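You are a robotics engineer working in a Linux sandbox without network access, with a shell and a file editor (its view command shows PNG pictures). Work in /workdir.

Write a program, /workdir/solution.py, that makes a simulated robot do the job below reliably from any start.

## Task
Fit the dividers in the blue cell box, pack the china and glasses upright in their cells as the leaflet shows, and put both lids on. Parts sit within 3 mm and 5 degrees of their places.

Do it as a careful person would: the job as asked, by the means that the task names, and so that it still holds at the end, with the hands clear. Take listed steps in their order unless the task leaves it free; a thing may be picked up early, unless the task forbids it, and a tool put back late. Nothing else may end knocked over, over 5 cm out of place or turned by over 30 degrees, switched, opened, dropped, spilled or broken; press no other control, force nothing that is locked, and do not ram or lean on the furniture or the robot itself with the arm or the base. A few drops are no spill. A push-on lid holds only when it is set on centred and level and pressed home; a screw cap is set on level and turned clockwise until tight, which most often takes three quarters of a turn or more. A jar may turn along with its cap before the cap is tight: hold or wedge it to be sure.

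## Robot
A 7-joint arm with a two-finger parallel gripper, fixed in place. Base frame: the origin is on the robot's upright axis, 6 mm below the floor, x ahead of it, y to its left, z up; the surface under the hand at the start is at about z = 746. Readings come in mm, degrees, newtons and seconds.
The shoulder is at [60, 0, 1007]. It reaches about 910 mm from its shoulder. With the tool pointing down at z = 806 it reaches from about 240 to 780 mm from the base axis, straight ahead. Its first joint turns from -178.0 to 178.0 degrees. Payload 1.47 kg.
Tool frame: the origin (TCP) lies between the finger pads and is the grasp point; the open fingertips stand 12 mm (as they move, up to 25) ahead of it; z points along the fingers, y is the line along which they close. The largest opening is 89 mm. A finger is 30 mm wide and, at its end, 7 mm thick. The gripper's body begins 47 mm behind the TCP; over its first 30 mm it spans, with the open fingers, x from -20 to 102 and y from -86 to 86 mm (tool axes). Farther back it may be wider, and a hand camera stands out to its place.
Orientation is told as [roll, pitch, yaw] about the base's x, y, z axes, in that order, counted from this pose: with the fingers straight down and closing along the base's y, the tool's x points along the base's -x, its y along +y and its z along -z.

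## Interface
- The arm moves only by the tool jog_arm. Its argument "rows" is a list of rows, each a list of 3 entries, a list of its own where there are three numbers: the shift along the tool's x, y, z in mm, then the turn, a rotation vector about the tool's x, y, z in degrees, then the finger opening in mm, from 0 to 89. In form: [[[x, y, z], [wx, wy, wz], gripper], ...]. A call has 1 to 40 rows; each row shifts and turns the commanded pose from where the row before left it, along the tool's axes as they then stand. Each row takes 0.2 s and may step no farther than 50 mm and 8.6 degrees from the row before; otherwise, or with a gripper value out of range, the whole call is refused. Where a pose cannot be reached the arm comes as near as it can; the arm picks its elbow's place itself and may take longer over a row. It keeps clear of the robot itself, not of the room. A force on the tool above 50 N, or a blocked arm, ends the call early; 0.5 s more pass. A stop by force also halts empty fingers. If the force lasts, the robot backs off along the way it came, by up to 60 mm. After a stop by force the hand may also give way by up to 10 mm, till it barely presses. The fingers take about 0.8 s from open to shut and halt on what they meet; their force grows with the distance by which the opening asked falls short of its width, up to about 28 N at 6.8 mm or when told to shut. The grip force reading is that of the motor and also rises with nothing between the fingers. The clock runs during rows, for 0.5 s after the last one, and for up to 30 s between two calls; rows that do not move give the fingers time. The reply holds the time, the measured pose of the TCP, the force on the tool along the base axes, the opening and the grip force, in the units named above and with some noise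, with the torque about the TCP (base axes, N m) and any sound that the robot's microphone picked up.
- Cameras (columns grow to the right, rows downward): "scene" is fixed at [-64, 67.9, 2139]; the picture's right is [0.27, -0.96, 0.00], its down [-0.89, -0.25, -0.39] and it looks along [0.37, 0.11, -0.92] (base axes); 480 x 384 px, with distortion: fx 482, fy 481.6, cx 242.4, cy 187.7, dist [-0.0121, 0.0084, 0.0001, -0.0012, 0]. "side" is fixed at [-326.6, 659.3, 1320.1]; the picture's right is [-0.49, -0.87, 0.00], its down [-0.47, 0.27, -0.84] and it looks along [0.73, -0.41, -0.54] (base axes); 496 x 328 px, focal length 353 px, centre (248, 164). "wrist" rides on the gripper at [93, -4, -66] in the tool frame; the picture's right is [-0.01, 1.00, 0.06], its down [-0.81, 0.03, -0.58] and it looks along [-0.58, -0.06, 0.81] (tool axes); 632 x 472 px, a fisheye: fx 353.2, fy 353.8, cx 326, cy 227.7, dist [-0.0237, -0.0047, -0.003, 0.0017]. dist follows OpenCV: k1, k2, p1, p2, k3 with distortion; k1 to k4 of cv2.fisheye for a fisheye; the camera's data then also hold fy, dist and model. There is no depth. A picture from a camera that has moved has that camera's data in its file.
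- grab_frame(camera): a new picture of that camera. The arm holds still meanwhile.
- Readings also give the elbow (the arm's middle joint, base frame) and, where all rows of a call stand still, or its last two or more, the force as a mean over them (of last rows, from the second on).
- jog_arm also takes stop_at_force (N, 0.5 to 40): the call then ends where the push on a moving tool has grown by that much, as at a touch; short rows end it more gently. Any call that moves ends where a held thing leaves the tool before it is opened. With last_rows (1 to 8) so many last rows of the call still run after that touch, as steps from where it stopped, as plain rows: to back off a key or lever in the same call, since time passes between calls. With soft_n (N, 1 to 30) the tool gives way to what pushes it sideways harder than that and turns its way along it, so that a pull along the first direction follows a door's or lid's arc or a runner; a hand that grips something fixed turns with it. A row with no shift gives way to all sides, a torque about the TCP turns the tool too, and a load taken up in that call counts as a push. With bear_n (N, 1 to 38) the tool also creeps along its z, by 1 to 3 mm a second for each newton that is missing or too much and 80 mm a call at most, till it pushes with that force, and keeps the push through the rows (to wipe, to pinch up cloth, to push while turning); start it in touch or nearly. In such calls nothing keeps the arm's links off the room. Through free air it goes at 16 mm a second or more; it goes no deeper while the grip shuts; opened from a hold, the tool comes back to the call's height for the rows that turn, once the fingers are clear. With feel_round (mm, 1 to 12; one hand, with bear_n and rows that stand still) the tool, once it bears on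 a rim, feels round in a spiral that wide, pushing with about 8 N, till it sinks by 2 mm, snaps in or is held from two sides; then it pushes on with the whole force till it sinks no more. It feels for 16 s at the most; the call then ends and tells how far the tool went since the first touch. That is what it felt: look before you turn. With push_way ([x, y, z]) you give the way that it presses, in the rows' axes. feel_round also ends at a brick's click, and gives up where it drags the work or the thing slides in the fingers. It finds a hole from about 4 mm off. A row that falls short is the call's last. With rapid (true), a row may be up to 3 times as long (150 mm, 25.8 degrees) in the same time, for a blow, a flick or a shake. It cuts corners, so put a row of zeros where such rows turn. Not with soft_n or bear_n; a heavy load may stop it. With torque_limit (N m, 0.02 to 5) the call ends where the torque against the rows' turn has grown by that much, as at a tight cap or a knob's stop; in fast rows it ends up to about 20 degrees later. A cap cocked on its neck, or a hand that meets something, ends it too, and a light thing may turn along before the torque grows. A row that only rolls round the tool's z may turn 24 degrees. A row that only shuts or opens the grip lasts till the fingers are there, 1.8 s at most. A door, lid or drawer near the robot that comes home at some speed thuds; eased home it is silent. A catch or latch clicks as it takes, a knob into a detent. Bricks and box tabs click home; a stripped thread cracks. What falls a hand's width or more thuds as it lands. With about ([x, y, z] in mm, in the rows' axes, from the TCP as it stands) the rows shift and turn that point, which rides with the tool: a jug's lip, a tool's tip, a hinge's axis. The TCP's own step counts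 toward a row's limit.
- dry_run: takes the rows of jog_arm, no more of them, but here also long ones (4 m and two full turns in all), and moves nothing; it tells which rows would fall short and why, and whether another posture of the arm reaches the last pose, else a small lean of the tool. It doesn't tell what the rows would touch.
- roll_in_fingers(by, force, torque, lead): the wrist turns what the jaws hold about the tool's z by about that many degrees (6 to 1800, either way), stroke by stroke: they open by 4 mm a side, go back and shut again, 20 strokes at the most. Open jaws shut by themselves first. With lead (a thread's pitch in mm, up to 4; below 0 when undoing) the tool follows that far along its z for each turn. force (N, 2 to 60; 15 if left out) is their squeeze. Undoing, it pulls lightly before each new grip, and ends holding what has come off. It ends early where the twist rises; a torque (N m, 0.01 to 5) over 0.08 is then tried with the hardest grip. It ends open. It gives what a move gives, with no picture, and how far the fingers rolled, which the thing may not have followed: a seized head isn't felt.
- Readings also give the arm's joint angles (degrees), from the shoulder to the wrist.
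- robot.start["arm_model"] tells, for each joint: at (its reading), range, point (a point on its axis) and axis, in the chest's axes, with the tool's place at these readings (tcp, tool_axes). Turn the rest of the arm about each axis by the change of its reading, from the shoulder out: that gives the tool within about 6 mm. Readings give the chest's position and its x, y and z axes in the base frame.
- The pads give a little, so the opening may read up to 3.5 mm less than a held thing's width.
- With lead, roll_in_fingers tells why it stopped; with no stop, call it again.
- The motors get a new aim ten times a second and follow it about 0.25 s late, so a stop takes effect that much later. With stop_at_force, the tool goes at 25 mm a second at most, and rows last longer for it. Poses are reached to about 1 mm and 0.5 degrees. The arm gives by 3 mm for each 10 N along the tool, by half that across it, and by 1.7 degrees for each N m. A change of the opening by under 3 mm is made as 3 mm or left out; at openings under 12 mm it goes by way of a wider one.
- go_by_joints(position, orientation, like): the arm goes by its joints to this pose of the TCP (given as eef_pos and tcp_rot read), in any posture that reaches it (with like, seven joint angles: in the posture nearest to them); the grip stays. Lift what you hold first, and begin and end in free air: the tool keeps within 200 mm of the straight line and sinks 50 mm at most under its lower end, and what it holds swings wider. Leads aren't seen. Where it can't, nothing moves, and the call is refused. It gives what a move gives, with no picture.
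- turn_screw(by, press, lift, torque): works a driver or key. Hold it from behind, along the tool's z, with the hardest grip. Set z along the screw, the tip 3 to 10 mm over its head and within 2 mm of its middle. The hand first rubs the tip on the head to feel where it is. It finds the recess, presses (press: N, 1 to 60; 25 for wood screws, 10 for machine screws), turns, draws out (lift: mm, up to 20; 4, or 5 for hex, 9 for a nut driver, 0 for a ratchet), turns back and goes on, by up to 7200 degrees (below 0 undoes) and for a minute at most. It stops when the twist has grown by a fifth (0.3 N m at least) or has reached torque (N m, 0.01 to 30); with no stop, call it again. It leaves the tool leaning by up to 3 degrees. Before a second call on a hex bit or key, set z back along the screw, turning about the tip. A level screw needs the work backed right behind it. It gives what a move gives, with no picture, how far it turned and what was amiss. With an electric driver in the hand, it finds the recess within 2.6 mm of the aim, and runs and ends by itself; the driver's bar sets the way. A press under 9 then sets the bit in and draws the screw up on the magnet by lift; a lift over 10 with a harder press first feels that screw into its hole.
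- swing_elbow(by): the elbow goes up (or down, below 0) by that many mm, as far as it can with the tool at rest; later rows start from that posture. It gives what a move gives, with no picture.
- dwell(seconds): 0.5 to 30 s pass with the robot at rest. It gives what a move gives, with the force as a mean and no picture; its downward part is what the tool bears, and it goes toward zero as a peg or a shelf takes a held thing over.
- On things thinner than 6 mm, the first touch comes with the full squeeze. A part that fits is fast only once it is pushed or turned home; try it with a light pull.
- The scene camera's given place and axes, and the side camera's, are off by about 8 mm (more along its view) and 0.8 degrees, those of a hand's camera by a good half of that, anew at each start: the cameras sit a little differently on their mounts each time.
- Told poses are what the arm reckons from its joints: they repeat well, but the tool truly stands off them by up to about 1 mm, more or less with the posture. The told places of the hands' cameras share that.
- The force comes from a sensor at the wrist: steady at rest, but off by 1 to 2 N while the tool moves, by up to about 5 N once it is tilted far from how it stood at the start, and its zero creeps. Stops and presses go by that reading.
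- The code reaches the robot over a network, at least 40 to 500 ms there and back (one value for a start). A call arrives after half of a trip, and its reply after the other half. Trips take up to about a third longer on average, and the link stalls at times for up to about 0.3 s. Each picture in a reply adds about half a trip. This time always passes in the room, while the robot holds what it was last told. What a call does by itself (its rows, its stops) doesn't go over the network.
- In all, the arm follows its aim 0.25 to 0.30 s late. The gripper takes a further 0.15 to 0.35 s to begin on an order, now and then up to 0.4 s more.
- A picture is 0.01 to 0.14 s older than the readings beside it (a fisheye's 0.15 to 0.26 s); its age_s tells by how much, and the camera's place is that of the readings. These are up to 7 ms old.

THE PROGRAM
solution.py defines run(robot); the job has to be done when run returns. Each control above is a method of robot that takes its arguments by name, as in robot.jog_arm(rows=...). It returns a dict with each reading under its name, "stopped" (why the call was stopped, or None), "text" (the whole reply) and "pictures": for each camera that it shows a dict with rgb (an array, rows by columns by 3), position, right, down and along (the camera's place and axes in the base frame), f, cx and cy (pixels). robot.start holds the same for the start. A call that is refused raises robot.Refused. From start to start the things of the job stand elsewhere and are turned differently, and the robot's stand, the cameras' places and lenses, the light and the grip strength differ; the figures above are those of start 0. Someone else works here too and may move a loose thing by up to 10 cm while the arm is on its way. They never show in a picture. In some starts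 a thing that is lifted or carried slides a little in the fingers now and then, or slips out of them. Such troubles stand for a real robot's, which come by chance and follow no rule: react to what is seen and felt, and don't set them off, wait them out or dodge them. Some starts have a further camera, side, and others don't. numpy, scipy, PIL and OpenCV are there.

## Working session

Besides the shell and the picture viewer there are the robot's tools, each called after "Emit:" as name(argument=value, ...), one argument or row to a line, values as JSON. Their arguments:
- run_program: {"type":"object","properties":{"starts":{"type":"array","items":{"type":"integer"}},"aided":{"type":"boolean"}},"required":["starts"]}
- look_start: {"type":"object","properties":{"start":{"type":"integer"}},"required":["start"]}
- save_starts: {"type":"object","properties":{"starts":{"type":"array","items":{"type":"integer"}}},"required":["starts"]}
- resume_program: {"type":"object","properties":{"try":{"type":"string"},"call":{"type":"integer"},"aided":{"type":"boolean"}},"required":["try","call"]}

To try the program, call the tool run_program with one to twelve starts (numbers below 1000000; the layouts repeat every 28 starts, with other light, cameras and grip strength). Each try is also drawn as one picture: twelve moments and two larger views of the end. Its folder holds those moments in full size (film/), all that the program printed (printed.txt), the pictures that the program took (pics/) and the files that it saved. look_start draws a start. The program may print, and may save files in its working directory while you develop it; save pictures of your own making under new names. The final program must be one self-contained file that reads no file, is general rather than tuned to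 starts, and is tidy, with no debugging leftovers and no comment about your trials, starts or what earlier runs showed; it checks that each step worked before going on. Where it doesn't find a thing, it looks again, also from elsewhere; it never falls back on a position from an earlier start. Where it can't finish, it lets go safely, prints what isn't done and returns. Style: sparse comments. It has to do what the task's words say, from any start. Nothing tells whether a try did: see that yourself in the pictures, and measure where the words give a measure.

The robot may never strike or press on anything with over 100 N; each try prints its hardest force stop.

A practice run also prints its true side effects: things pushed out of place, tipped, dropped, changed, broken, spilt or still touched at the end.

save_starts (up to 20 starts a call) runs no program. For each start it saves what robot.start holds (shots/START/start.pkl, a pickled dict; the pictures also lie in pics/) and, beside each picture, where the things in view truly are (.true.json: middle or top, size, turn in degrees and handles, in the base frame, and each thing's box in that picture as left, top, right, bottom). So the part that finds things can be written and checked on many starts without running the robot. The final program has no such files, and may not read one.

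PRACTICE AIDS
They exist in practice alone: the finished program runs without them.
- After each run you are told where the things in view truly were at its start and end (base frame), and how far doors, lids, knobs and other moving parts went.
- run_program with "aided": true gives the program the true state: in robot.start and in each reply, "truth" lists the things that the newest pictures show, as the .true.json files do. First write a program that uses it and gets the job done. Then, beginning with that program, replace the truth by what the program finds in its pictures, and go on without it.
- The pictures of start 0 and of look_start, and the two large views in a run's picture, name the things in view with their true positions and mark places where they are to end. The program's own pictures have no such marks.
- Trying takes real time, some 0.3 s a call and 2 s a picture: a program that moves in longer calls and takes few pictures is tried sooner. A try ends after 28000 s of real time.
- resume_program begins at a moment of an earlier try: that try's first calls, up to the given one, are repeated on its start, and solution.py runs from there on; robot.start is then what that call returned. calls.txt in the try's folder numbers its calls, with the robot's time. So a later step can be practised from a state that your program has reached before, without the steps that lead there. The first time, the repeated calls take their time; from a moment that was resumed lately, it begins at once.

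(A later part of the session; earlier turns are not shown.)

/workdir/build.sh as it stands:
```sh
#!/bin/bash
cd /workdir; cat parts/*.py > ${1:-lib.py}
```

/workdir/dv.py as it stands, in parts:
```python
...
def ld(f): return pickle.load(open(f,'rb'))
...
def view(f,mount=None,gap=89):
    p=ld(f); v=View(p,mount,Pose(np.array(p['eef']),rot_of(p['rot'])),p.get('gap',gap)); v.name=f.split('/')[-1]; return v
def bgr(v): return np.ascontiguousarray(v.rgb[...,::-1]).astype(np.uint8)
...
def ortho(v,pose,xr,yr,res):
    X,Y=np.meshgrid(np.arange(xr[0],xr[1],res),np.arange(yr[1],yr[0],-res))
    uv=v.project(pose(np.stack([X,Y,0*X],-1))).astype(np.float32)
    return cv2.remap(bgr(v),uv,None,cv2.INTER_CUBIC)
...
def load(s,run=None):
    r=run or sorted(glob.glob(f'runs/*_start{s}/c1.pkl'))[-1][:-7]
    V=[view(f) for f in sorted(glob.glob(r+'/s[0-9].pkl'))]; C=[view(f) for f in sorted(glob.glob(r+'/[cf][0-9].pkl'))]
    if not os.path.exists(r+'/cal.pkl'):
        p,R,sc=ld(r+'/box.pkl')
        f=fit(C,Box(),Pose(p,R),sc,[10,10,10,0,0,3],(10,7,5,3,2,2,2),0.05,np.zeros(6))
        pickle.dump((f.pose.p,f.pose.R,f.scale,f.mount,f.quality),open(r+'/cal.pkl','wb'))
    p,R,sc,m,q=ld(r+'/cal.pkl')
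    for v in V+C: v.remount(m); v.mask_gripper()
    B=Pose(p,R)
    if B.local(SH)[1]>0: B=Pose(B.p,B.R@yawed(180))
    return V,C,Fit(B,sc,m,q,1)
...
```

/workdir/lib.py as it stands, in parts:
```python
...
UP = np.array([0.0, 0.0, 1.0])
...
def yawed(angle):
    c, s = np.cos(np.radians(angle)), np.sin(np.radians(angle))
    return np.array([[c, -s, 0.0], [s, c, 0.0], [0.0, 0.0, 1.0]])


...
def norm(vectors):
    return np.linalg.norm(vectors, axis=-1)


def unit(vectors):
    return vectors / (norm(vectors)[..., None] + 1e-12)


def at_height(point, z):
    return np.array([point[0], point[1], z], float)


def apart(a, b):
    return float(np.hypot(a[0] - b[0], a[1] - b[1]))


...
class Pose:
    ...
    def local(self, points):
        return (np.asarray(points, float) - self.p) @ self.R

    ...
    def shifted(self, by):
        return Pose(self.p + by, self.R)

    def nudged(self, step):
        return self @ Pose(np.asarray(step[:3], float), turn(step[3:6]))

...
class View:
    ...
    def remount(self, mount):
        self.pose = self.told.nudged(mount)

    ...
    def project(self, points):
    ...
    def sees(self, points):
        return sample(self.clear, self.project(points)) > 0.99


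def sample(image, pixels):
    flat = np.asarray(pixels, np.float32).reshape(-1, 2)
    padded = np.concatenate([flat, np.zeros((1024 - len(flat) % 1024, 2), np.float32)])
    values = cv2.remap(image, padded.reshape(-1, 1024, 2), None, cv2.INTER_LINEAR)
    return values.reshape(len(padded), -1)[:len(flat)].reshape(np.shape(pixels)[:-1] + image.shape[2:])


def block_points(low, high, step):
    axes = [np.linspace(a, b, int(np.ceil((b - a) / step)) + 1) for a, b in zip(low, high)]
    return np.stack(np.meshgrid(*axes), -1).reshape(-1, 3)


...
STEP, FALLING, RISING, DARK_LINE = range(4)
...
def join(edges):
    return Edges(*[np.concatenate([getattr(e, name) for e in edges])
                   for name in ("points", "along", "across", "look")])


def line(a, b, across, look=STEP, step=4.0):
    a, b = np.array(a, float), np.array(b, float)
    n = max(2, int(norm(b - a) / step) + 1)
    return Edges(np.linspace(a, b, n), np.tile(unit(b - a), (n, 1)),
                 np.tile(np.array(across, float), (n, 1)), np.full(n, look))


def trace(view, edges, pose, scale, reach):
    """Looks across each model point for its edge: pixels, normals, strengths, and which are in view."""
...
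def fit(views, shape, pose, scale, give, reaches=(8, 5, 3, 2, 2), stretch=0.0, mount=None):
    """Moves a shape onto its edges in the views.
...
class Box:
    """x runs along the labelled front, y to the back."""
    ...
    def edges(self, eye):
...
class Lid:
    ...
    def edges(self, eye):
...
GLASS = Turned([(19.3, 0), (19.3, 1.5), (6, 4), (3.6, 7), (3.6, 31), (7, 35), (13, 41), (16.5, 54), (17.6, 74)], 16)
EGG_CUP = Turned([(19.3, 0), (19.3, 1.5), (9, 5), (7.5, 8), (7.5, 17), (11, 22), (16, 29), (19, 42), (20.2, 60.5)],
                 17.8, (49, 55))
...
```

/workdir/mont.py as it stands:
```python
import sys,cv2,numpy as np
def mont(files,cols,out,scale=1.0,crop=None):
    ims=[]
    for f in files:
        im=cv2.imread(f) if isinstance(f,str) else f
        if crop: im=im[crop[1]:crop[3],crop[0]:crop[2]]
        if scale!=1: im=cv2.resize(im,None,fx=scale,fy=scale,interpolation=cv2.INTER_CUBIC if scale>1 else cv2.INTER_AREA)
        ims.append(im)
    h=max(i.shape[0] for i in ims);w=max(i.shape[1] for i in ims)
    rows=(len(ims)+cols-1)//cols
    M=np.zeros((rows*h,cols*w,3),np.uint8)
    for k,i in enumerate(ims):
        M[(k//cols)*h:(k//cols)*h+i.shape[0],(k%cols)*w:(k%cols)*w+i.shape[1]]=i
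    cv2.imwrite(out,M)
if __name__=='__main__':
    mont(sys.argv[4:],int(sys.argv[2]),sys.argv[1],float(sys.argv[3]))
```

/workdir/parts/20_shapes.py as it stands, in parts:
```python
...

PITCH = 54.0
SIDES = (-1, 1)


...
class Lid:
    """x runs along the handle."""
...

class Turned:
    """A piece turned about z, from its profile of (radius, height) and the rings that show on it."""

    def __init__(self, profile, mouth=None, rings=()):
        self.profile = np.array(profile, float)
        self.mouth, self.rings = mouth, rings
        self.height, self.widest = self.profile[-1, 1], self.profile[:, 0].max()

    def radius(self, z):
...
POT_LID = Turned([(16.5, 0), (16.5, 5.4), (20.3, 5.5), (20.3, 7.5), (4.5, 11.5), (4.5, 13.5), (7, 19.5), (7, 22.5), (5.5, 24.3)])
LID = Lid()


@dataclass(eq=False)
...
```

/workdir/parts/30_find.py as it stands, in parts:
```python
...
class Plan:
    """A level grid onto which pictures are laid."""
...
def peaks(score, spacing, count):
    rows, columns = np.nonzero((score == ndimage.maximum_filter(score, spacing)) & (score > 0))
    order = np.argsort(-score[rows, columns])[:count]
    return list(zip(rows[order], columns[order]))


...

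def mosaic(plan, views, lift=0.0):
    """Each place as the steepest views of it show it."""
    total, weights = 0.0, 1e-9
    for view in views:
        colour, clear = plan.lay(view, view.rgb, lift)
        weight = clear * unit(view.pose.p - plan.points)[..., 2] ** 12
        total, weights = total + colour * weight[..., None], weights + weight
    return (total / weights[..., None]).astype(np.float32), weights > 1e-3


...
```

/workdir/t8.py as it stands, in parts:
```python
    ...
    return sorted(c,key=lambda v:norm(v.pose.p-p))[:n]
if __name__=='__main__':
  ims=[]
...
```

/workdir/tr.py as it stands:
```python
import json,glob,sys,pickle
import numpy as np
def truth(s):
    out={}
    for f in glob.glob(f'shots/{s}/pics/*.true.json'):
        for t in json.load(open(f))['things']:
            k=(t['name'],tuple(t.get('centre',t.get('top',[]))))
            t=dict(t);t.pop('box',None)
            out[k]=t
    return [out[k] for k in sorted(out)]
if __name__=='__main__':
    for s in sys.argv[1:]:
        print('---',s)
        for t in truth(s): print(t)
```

```bash
cd /workdir && cat > t11.py <<'E'
from dv import *
ims=[]
for s in (0,1,5,6,10,9):
    V,C,b=load(s); T=[t for t in truth(s) if 'div' in t['name']]
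    c=np.mean([t['centre'] for t in T],0); yaw=np.median([t['yaw']%180 for t in T])
    P=Pose(at_height(c,max(t['foot_top_z'][1] for t in T)),yawed(yaw+180))
    for v in sorted(V,key=lambda v:apart(v.pose.p,c))[:2]:
        ims.append(ortho(v,P,(-150,150),(-100,100),0.64))
V,C,b=load(0)
for n in ('d0','d2','d4','d5'):
    ims.append(cv2.resize(bgr(view(f'runs/005_start0/{n}.pkl'))[:420],(469,312)))
mont(ims,4,'v/m1.png')
E
python3 t11.py
```

```text
(no output)
```

View /workdir/v/m1.png

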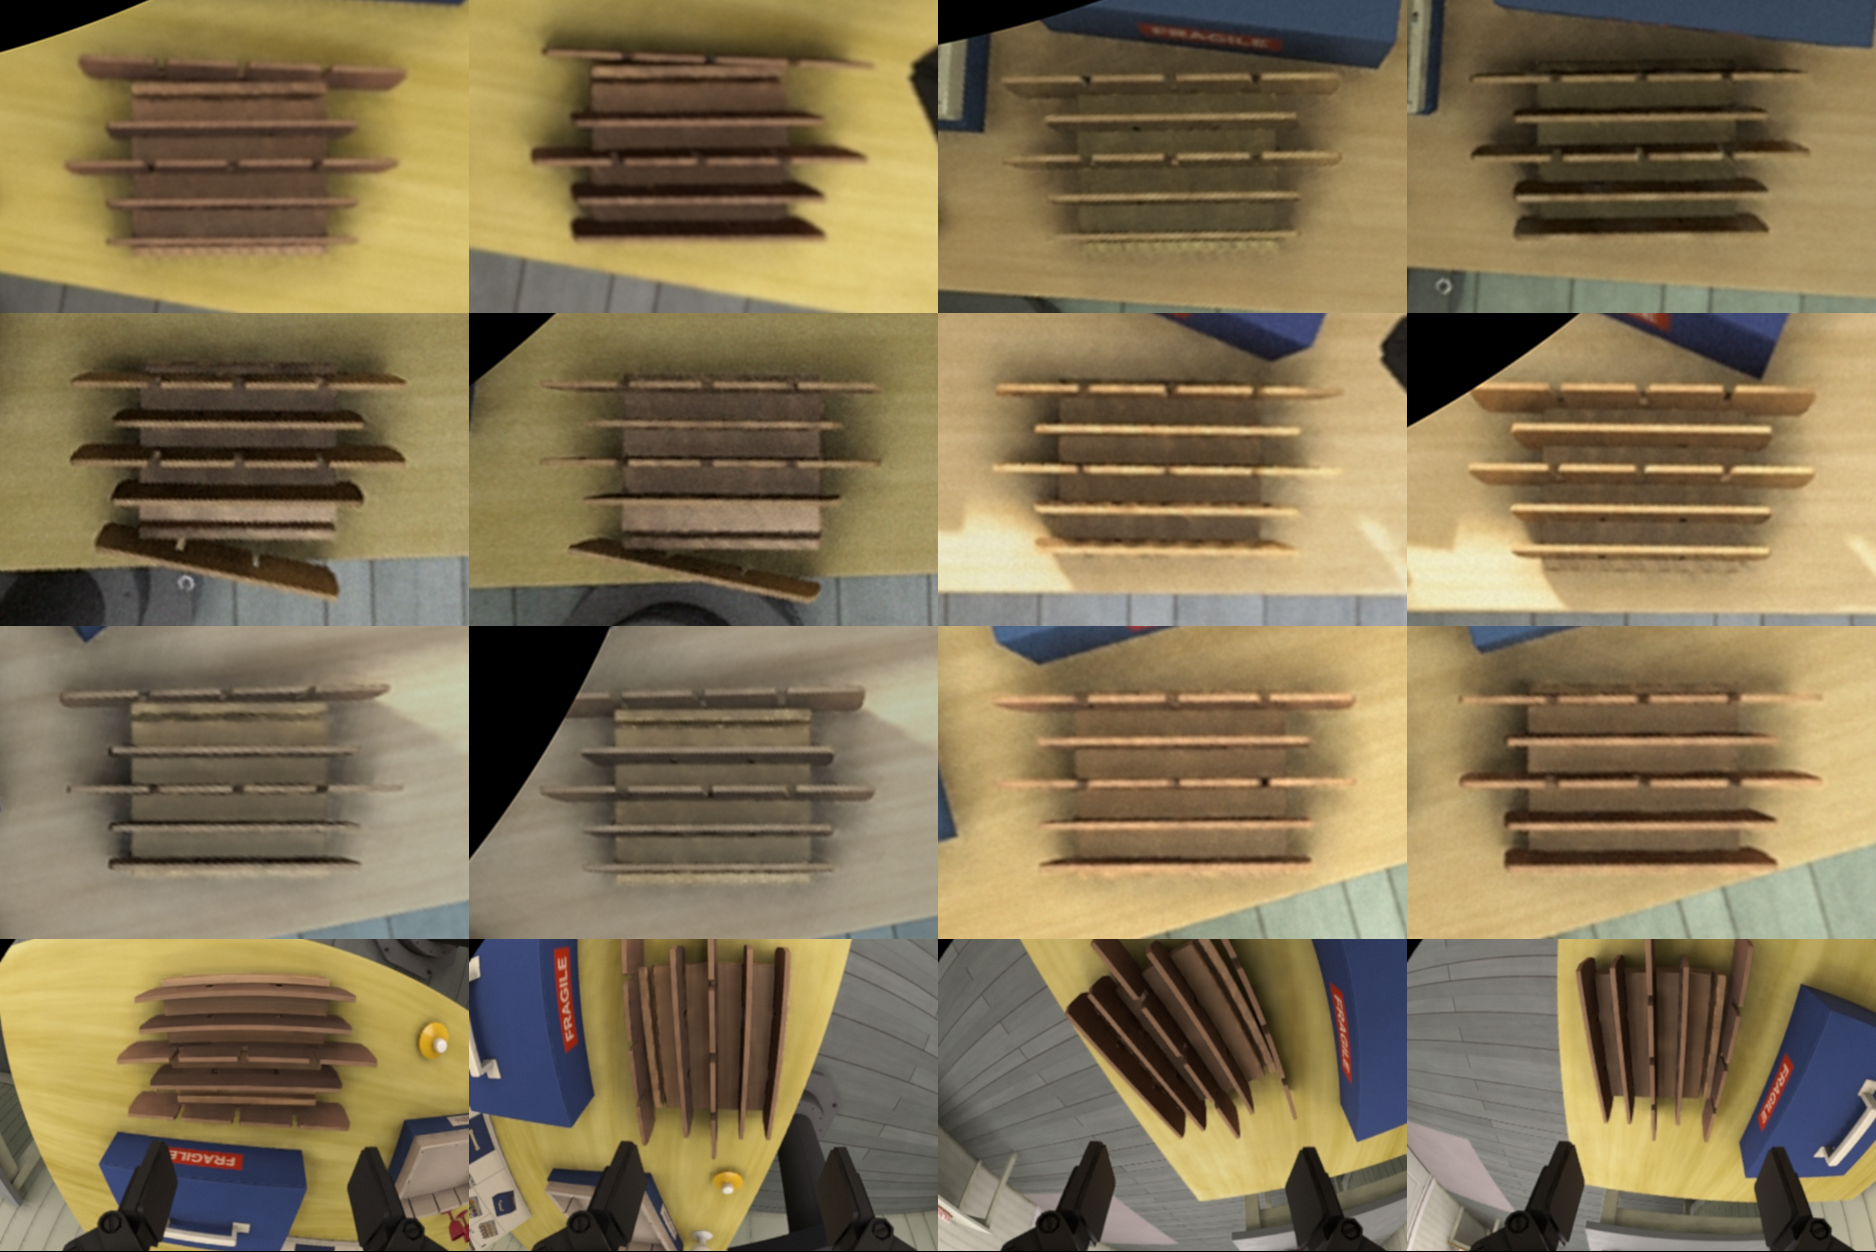

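```bash
cd /workdir && cat > t12.py <<'E'
from dv import *
for s in map(int,sys.argv[1:]):
    V,C,b=load(s); print(s,b.scale,V[0].focal,V[0].dist)
    for v in C+V[1:4]:
        f=fit([v],Box(),b.pose,b.scale,[5,5,5,0,0,2],(4,3,2,2))
        q=ld(f'runs/009_start{s}/'+v.name)['q']
        print(' ',v.name,f.pose.p-b.pose.p,round(f.pose.yaw-b.pose.yaw,2),round(f.quality,2),round(f.seen,2),q.round())
    T=[t for t in truth(s) if t['name'] in('egg cup','cordial glass')]
    for t in T:
        p=at_height(t['centre'],t['foot_top_z'][0]); vs=[v for v in V if v.sees(p+UP*40)]
        f=fit(vs,GLASS if 'gl' in t['name'] else EGG_CUP,Pose(p,np.eye(3)),b.scale,[5,5,5,0,0,0],(4,3,2,2,2),0.03)
        print('   ',t['name'],p,f.pose.p-p,round(f.scale,3))
E
python3 t12.py 1 6
```

```text
1 1.0148679318120053 [344.4 345. ] [-0.02 -0.01 -0.    0.  ]
  c0.pkl [-0.58 -0.1  -0.8 ] 0.04 0.91 1.0 [   5.   40.   22.   68.   17.   99. -128.]
  c1.pkl [ 0.13 -0.07  0.53] -0.15 0.91 0.94 [ 24.   8.  22. 111.  -4.  62. -61.]
  c2.pkl [ 0.54 -0.13 -0.26] -0.06 0.89 1.0 [28. 13. 16. 93. -4. 74.  3.]
  c3.pkl [0.01 0.3  0.39] 0.02 0.94 0.99 [ 27. -13.  15. 143.   6.  30.  -5.]
  c4.pkl [-0.25 -0.01  0.2 ] -0.01 0.92 0.94 [ 20.   8.  21. 110.  -4.  62.  66.]
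  c5.pkl [ 0.14  0.16 -0.42] 0.05 0.93 1.0 [ 56.  40.  17.  67. -37. 106. 139.]
  c6.pkl [ 0.09  0.01 -0.17] 0.07 0.91 1.0 [ 33.  -3.   9. 115.   1.  59.  -0.]
  f0.pkl [-0.18 -0.16  0.04] -0.02 0.95 1.0 [ 21. -18.   2. 140.  18.  53. 104.]
  s1.pkl [-1.84 -0.5  -1.1 ] -0.11 0.93 0.57 [   0.   23.    8.   70.   17.   91. -101.]
  s2.pkl [-0.68 -0.73 -0.89] -0.09 0.91 1.0 [  12.   24.   16.   70.   14.   90. -100.]
  s3.pkl [ 0.81 -1.1  -0.47] -0.05 0.86 0.97 [ 23.  24.  24.  70.  11.  90. -98.]
    cordial glass [-40. 478. 732.] [-0.44  0.41  4.01] 0.996
    cordial glass [194. 573. 732.] [-1.29  1.66  5.15] 0.994
    cordial glass [216. 308. 732.] [-0.84 -1.14  2.75] 1.006
    cordial glass [553. 415. 732.] [-0.84  1.61  5.02] 0.986
    egg cup [-18. 660. 732.] [-0.94  0.56  4.46] 1.007
    egg cup [262. 434. 732.] [-0.51 -0.03  4.18] 0.998
    egg cup [332. 587. 732.] [-0.6   1.14  2.63] 1.007
    egg cup [431. 480. 732.] [-0.96  0.62  3.96] 1.002
6 1.038381877997779 [318.8 319.3] [ 0.02 -0.02 -0.    0.  ]
  c1.pkl [ 0.05 -0.07  0.03] -0.04 0.91 0.94 [ 12.  27.  11.  82.  -6.  71. -61.]
  c2.pkl [0.42 0.3  0.08] -0.03 0.9 1.0 [19. 36.  1. 58. -1. 87. -0.]
  c3.pkl [-0.13  0.42 -0.2 ] 0.01 0.93 0.99 [ 18.   4.   1. 124.   0.  33.  -1.]
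  c4.pkl [-0.03 -0.27 -0.06] 0.0 0.94 0.88 [22. 26. -4. 84.  2. 71. 63.]
  c6.pkl [ 0.17 -0.58  0.69] -0.09 0.9 1.0 [17. 15.  3. 91. -1. 64.  0.]
  f0.pkl [-0.1  -0.22  0.38] 0.03 0.94 1.0 [ 18.  -2. -11. 122.  16.  54. 109.]
  s1.pkl [ 0.83  2.88 -0.34] 0.02 0.92 0.29 [ -24.   24.    6.   68.   18.   92. -102.]
  s2.pkl [ 0.2   1.36 -0.49] -0.05 0.93 0.81 [ -13.   25.   13.   68.   15.   92. -100.]
  s3.pkl [-0.99  0.55 -0.93] -0.05 0.89 1.0 [ -2.  25.  20.  68.  12.  92. -98.]
    cordial glass [378. 274. 742.] [-0.78  2.06  1.11] 1.018
    cordial glass [389. 582. 742.] [ 0.45 -0.11  1.36] 1.011
    cordial glass [442. 537. 742.] [-0.33 -0.27  2.11] 1.013
    cordial glass [760. 302. 742.] [-0.   -0.49 -0.28] 1.021
    egg cup [216. 569. 742.] [0.   0.4  1.42] 1.031
    egg cup [315. 485. 742.] [-0.04  0.08  2.7 ] 1.016
    egg cup [396. 440. 742.] [-0.34 -0.05  1.1 ] 1.027
    egg cup [519. 450. 742.] [-0.93 -1.04  1.24] 1.032
```

```bash
cd /workdir && cat > t13.py <<'E'
from dv import *
from scipy.optimize import least_squares
for s in map(int,sys.argv[1:]):
    V,C,b=load(s); T=truth(s); vs=C+V[2:5]
    L=[t['size'][0] for t in T if 'long' in t['name']][0]; S=[t['size'][0] for t in T if 'short' in t['name']][0]; tz=min(t['foot_top_z'][0] for t in T)
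    E=[Box().edges(b.pose.local(v.pose.p)/b.scale) for v in vs]; TR=[trace(v,e,b.pose,b.scale,2.5) for v,e in zip(vs,E)]
    f0=vs[0].focal.copy(); d0=vs[0].dist.copy()
    def res(x,k):
        out=[]
        for v,e,(px,n,w,_) in zip(vs,E,TR):
            v.remount(x[5:11]); v.focal=f0*(1+x[11]*(k>0)/100)
            P=b.pose.nudged([x[0],x[1],x[2],0,0,x[3]]); 
            bias=np.choose(e.look,[0,1,-1,0])*x[12]*(k>1)
            out.append((np.sum((v.project(P(e.points*x[4]))-px)*n,-1)+bias)*np.sqrt(w))
        return np.r_[np.concatenate(out),x[11:]*1e-3]
    for k in (0,1,2):
        r=least_squares(res,np.r_[0,0,0,0,b.scale,b.mount,0,0],args=(k,),loss='soft_l1',f_scale=0.5)
        print(s,k,round(r.cost),'dz',round(b.pose.p[2]+r.x[2]-tz,1),'L+S',round((L+S)/r.x[4],1),r.x[5:])
E
python3 t13.py 0 1 3 6 8 9 10
```

```text
0 0 295 dz -0.2 L+S 386.4 [-0.73  3.12 -4.38  0.13  0.06  0.08  0.    0.  ]
0 1 295 dz -0.2 L+S 386.4 [-0.69  3.14 -4.59  0.13  0.05  0.08  0.08  0.  ]
0 2 290 dz -0.2 L+S 386.4 [-0.67  3.16 -4.65  0.14  0.05  0.07  0.09 -0.09]
1 0 336 dz 0.3 L+S 384.3 [ 0.69  1.77  1.72 -0.26 -0.28  0.27  0.    0.  ]
1 1 336 dz 0.3 L+S 384.3 [ 0.67  1.77  1.82 -0.26 -0.27  0.27 -0.04  0.  ]
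1 2 334 dz 0.2 L+S 384.3 [ 0.67  1.79  1.82 -0.26 -0.27  0.26 -0.05 -0.07]
3 0 218 dz -0.9 L+S 384.9 [ 2.58  1.68  5.15 -0.23 -0.22 -0.12  0.    0.  ]
3 1 217 dz -1.0 L+S 384.9 [ 2.62  1.62  4.68 -0.24 -0.22 -0.11  0.16  0.  ]
3 2 217 dz -1.0 L+S 384.9 [ 2.63  1.61  4.67 -0.25 -0.22 -0.11  0.16 -0.03]
6 0 249 dz -0.9 L+S 385.7 [ 1.49  8.53  1.02  0.08  0.09 -0.15  0.    0.  ]
6 1 248 dz -1.0 L+S 385.8 [ 1.47  8.57  0.47  0.1   0.09 -0.15  0.22  0.  ]
6 2 242 dz -1.1 L+S 385.8 [ 1.39  8.61  0.49  0.1   0.11 -0.15  0.21 -0.12]
8 0 345 dz -2.0 L+S 384.3 [ 1.76 -0.35  0.76 -0.06 -0.15 -0.29  0.    0.  ]
8 1 345 dz -2.0 L+S 384.3 [ 1.76 -0.35  0.7  -0.06 -0.15 -0.29  0.02  0.  ]
8 2 337 dz -2.0 L+S 384.4 [ 1.84 -0.36  0.75 -0.07 -0.16 -0.29 -0.   -0.14]
9 0 255 dz 0.2 L+S 385.4 [ 2.93  1.92 -0.91  0.32 -0.35  0.13  0.    0.  ]
9 1 254 dz 0.1 L+S 385.5 [ 3.03  1.96 -1.4   0.33 -0.37  0.13  0.2   0.  ]
9 2 247 dz -0.0 L+S 385.4 [ 3.02  1.97 -1.4   0.33 -0.37  0.13  0.17 -0.1 ]
10 0 189 dz -1.5 L+S 384.3 [-6.14  1.84  5.99 -0.34  0.76 -0.33  0.    0.  ]
10 1 189 dz -1.5 L+S 384.4 [-6.13  1.84  5.72 -0.34  0.75 -0.33  0.1   0.  ]
10 2 182 dz -1.6 L+S 384.3 [-6.2   1.9   5.75 -0.33  0.77 -0.32  0.08 -0.12]
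```

```bash
cd /workdir && python3 - <<'E'
p='parts/20_shapes.py'; s=open(p).read()
s=s.replace('''class Turned:''','''class Divider:
    """x runs along it; notches are the slots that open upward."""
    height, thickness, taper = 42.0, 4.0, (3.5, 10.0)

    def __init__(self, half, notches=()):
        self.half, self.notches = half, notches

    def top(self, eye):
        end = self.half - self.taper[0]
        stops = sorted([-end, end] + [x + 4 * sign for x in self.notches for sign in SIDES])
        return join([line([a + 2, y, self.height], [b - 2, y, self.height], [0, y, 0],
                          FALLING if y * eye[1] > 0.2 * eye[2] else STEP)
                     for a, b in zip(stops[::2], stops[1::2]) for y in (-2, 2)])

    def ends(self, eye):
        """The edges that tell its place lengthwise."""
        (dx, dz), near = self.taper, 2 * np.sign(eye[1]) * np.eye(3)[1]
        across = np.array([0, 0.8, 0])
        parts = []
        for sign in SIDES:
            corners = np.array([[0, 0, self.height], [self.half - dx, 0, self.height], [self.half, 0, self.height - dz],
                                [self.half, 0, dz], [self.half - dx, 0, 0]]) * [sign, 1, 1]
            outs = sign * unit(np.cross(np.diff(corners, axis=0), [0, 1, 0]))
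            shown = np.sum((eye - corners[1:]) * outs, 1) > 0
            for k in (1, 2, 3):
                if shown[k - 1] and not shown[k]:
                    parts.append(line(corners[k] - across, corners[k] + across, outs[k - 1] + outs[k], step=0.7))
                if abs(eye[1]) > 0.2 * eye[2]:
                    parts.append(line(corners[k] + near, corners[k + 1] + near, outs[k], step=3)[1:-1])
            for x in self.notches:
                mouth = np.array([x + 4 * sign, 0, self.height])
                parts.append(line(mouth - across, mouth + across, [-sign, 0, 0], FALLING))
        return join(parts)

    def edges(self, eye):
        return join([self.top(eye), self.ends(eye)])

    def hull(self):
        return block_points((-self.half, -2, 14), (self.half, 2, self.height), 7)


class Turned:''')
s=s.replace("LID = Lid()\n","LID = Lid()\nLONG, SHORT = Divider(109.8, (-PITCH, 0, PITCH)), Divider(82.8)\n")
open(p,'w').write(s)
p='parts/30_find.py'; s=open(p).read()
s=s.replace('''def mosaic(plan, views, lift=0.0):''','''def mosaic(plan, views, lift=0.0, favour=12):''').replace("[..., 2] ** 12","[..., 2] ** favour")
s=s.rstrip('\n')+'''


def ridges(plan, views, lift, length, allowed, count):
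    """Poses of thin, bright, level lines that stand lift over the plan, best first."""
    picture, seen = mosaic(plan, views, lift, 2)
    light = np.log(picture.mean(2) + 12)
    size = light.shape[::-1]
    best, chosen = np.zeros(light.shape), np.zeros(light.shape)
    for yaw in np.arange(0, 180, 1.5):
        level = cv2.getRotationMatrix2D(tuple(plan.half), yaw, 1)
        rows = cv2.blur(cv2.warpAffine(light, level, size, borderMode=cv2.BORDER_REPLICATE), (7, 1))
        ridge = np.clip(rows - np.maximum(np.roll(rows, 4, 0), np.roll(rows, -4, 0)), -0.05, 0.25)
        score = cv2.warpAffine(cv2.blur(ridge, (int(length / plan.cell), 3)), level, size, flags=cv2.WARP_INVERSE_MAP)
        chosen[score > best] = yaw
        best = np.maximum(best, score)
    poses = []
    for at in peaks(best * allowed * seen, 7, 300):
        if len(poses) < count and not any(in_line(pose, plan.points[at], 6) for pose in poses):
            poses.append(Pose(plan.points[at], plan.frame.R @ yawed(chosen[at])))
    return poses


def in_line(pose, point, margin):
    x, y, _ = np.abs(pose.local(point))
    return x < 130 and y < margin


def slide_to_ends(views, shape, pose, scale, span):
    """Shifts a divider lengthwise to where its ends show best; gives that pose and how well they show."""
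    shifts = np.arange(-span, span + 0.1, 0.75)[:, None] * pose.R[:, 0]
    total, count = 0.0, 8
    for view in views:
        edges = shape.ends(pose.local(view.pose.p) / scale)
        points = pose(edges.points * scale) + shifts[:, None]
        pixels = view.project(points)
        along = unit(view.project(points + edges.along @ pose.R.T) - pixels)
        change = [norm(sample(view.tones, pixels + way) - sample(view.tones, pixels - way))
                  for way in (along[..., ::-1] * [1, -1], along)]
        step = (change[0] - change[1]) / (sample(view.tones, pixels)[..., 0] + 25)
        clear = sample(view.clear, pixels) > 0.99
        total, count = total + np.sum(clear * np.tanh(np.maximum(step, 0) / 0.12), 1), count + clear.sum(1)
    best = np.argmax(total / count)
    return pose.shifted(shifts[best]), float((total / count)[best])


def find_dividers(plan, views, scale, allowed):
    """Upright dividers, in the rack or on the table, as (shape, pose, score), best first."""
    guesses = []
    for pose in ridges(plan, views, (Divider.height + RACK_FLOOR / 2) * scale, 150 * scale, allowed, 10):
        pose = pose.shifted(UP * RACK_FLOOR / 2)
        pose = fit(views, SHORT, pose, scale, [0, 3, 4, 0, 0, 2], (4, 3, 2, 2)).pose
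        for shape in (LONG, SHORT):
            slid, ends = slide_to_ends(views, shape, pose, scale, 45)
            found = fit(views, shape, slid, scale, [2, 2, 3, 0, 0, 1], (3, 2))
            guesses.append((shape, found.pose, found.quality * ends))
    chosen = []
    for shape, pose, score in sorted(guesses, key=lambda guess: -guess[2]):
        if not any(in_line(other, pose.p, 12) for _, other, _ in chosen):
            chosen.append((shape, pose, score))
    return chosen


'''
open(p,'w').write(s)
p='parts/20_shapes.py'; s=open(p).read()
s=s.replace("PITCH = 54.0\n","PITCH = 54.0\nRACK_FLOOR = 6.0\n")
open(p,'w').write(s)
s=open('dv.py').read().replace("f=fit(C,Box()","f=fit(C+sorted(V,key=lambda v:apart(v.pose.p,p))[:3],Box()")
open('dv.py','w').write(s)
E
rm runs/*/cal.pkl; ./build.sh; cat > t14.py <<'E'
from dv import *
def report(s,R,T):
    out=[]
    for k,p,q in R[:7]:
        c=[t for t in T if ('long' in t['name'])==(k is LONG)]
        t=min(c,key=lambda t:apart(t['centre'],p.p)); d=p.local(at_height(t['centre'],t['foot_top_z'][0]))
        out.append(f"{'L' if k is LONG else 's'}{q:.2f}"+(f"({d[0]:.1f},{d[1]:.1f},{d[2]:.1f})" if norm(d[:2])<6 else 'X'))
    print(s,' '.join(out))
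if __name__=='__main__':
  for s in map(int,sys.argv[1:]):
    V,C,b=load(s); T=[t for t in truth(s) if 'div' in t['name']]
    t=time.time()
    c=np.mean([t['centre'] for t in T],0)
    plan=Plan(at_height(c,b.pose.p[2]),200,1)
    R=find_dividers(plan,sorted(V,key=lambda v:apart(v.pose.p,c))[:3],b.scale,1)
    report(s,R,T)
  print(time.time()-t)
E
python3 t14.py 0 1 2 3 4 5 6 7 8 9 10 11
```

```text
0 s0.70(-0.1,-1.1,0.7) L0.56(0.4,-0.2,0.7) s0.53(0.8,-0.3,0.6) L0.47(0.7,-0.4,0.4) s0.11X s0.06X s0.05X
1 s0.68(-0.4,0.6,-1.0) L0.62(-0.6,0.3,-0.8) L0.56(-0.7,-0.3,-0.7) s0.54(-0.7,-0.0,-0.8) s0.24X s0.12X s0.09X
2 L0.58(0.8,1.0,1.1) s0.50(0.3,0.7,1.1) s0.38(0.3,1.0,2.0) s0.36(0.9,0.8,1.9) L0.34(0.9,1.1,1.5) s0.11X s0.04X
3 L0.60(0.2,-0.6,0.4) s0.59(1.0,-0.5,1.3) L0.57(0.6,-0.3,0.8) s0.36(0.4,-0.9,0.3) s0.07X s0.05X L0.05X
4 L0.59(-0.4,-0.2,-0.8) L0.59(-0.7,0.1,-0.2) s0.38(-0.7,-0.1,-0.8) s0.26(0.8,-4.5,-3.5) s0.13X s0.05X L0.01X
5 s0.70(0.6,-1.5,2.3) L0.57(0.6,-1.1,2.6) s0.57(0.4,-0.7,2.9) L0.51(0.1,-0.9,2.1) s0.22(-0.2,-2.0,2.6) s0.20X s0.11X
6 L0.60(-0.7,0.2,-0.9) s0.45(-0.8,-0.1,-1.4) s0.40X s0.37(-0.3,0.3,-2.7) s0.26(-1.3,0.5,-2.3) L0.12X L0.06X
7 s0.68(0.1,0.4,-0.3) s0.64(-0.3,0.4,-0.4) L0.59(-0.9,0.7,-0.5) L0.58(-0.3,0.7,-0.3) s0.20X s0.07X s0.06X
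8 L0.62(0.4,1.0,-0.4) L0.62(0.1,1.3,-0.0) s0.55(0.5,1.4,-0.4) s0.50(-0.0,1.7,0.1) s0.06X L0.05X L0.04X
9 L0.56(0.2,0.1,-0.8) L0.47(0.7,-0.2,-0.8) s0.46(0.5,-0.9,0.2) s0.25(0.3,-0.5,-1.1) s0.10X s0.08X s0.07X
10 s0.53(0.0,-1.0,1.6) L0.52(1.0,-0.4,1.1) L0.52(0.2,-0.9,0.4) s0.31(0.1,-1.2,0.7) s0.23X s0.18X s0.11X
11 L0.62(0.6,-0.2,-1.6) L0.53(0.5,-0.0,-1.6) s0.45(-0.0,0.5,-2.2) s0.36(0.3,0.4,-2.1) s0.10X s0.10X s0.09X
0.4172391891479492
```

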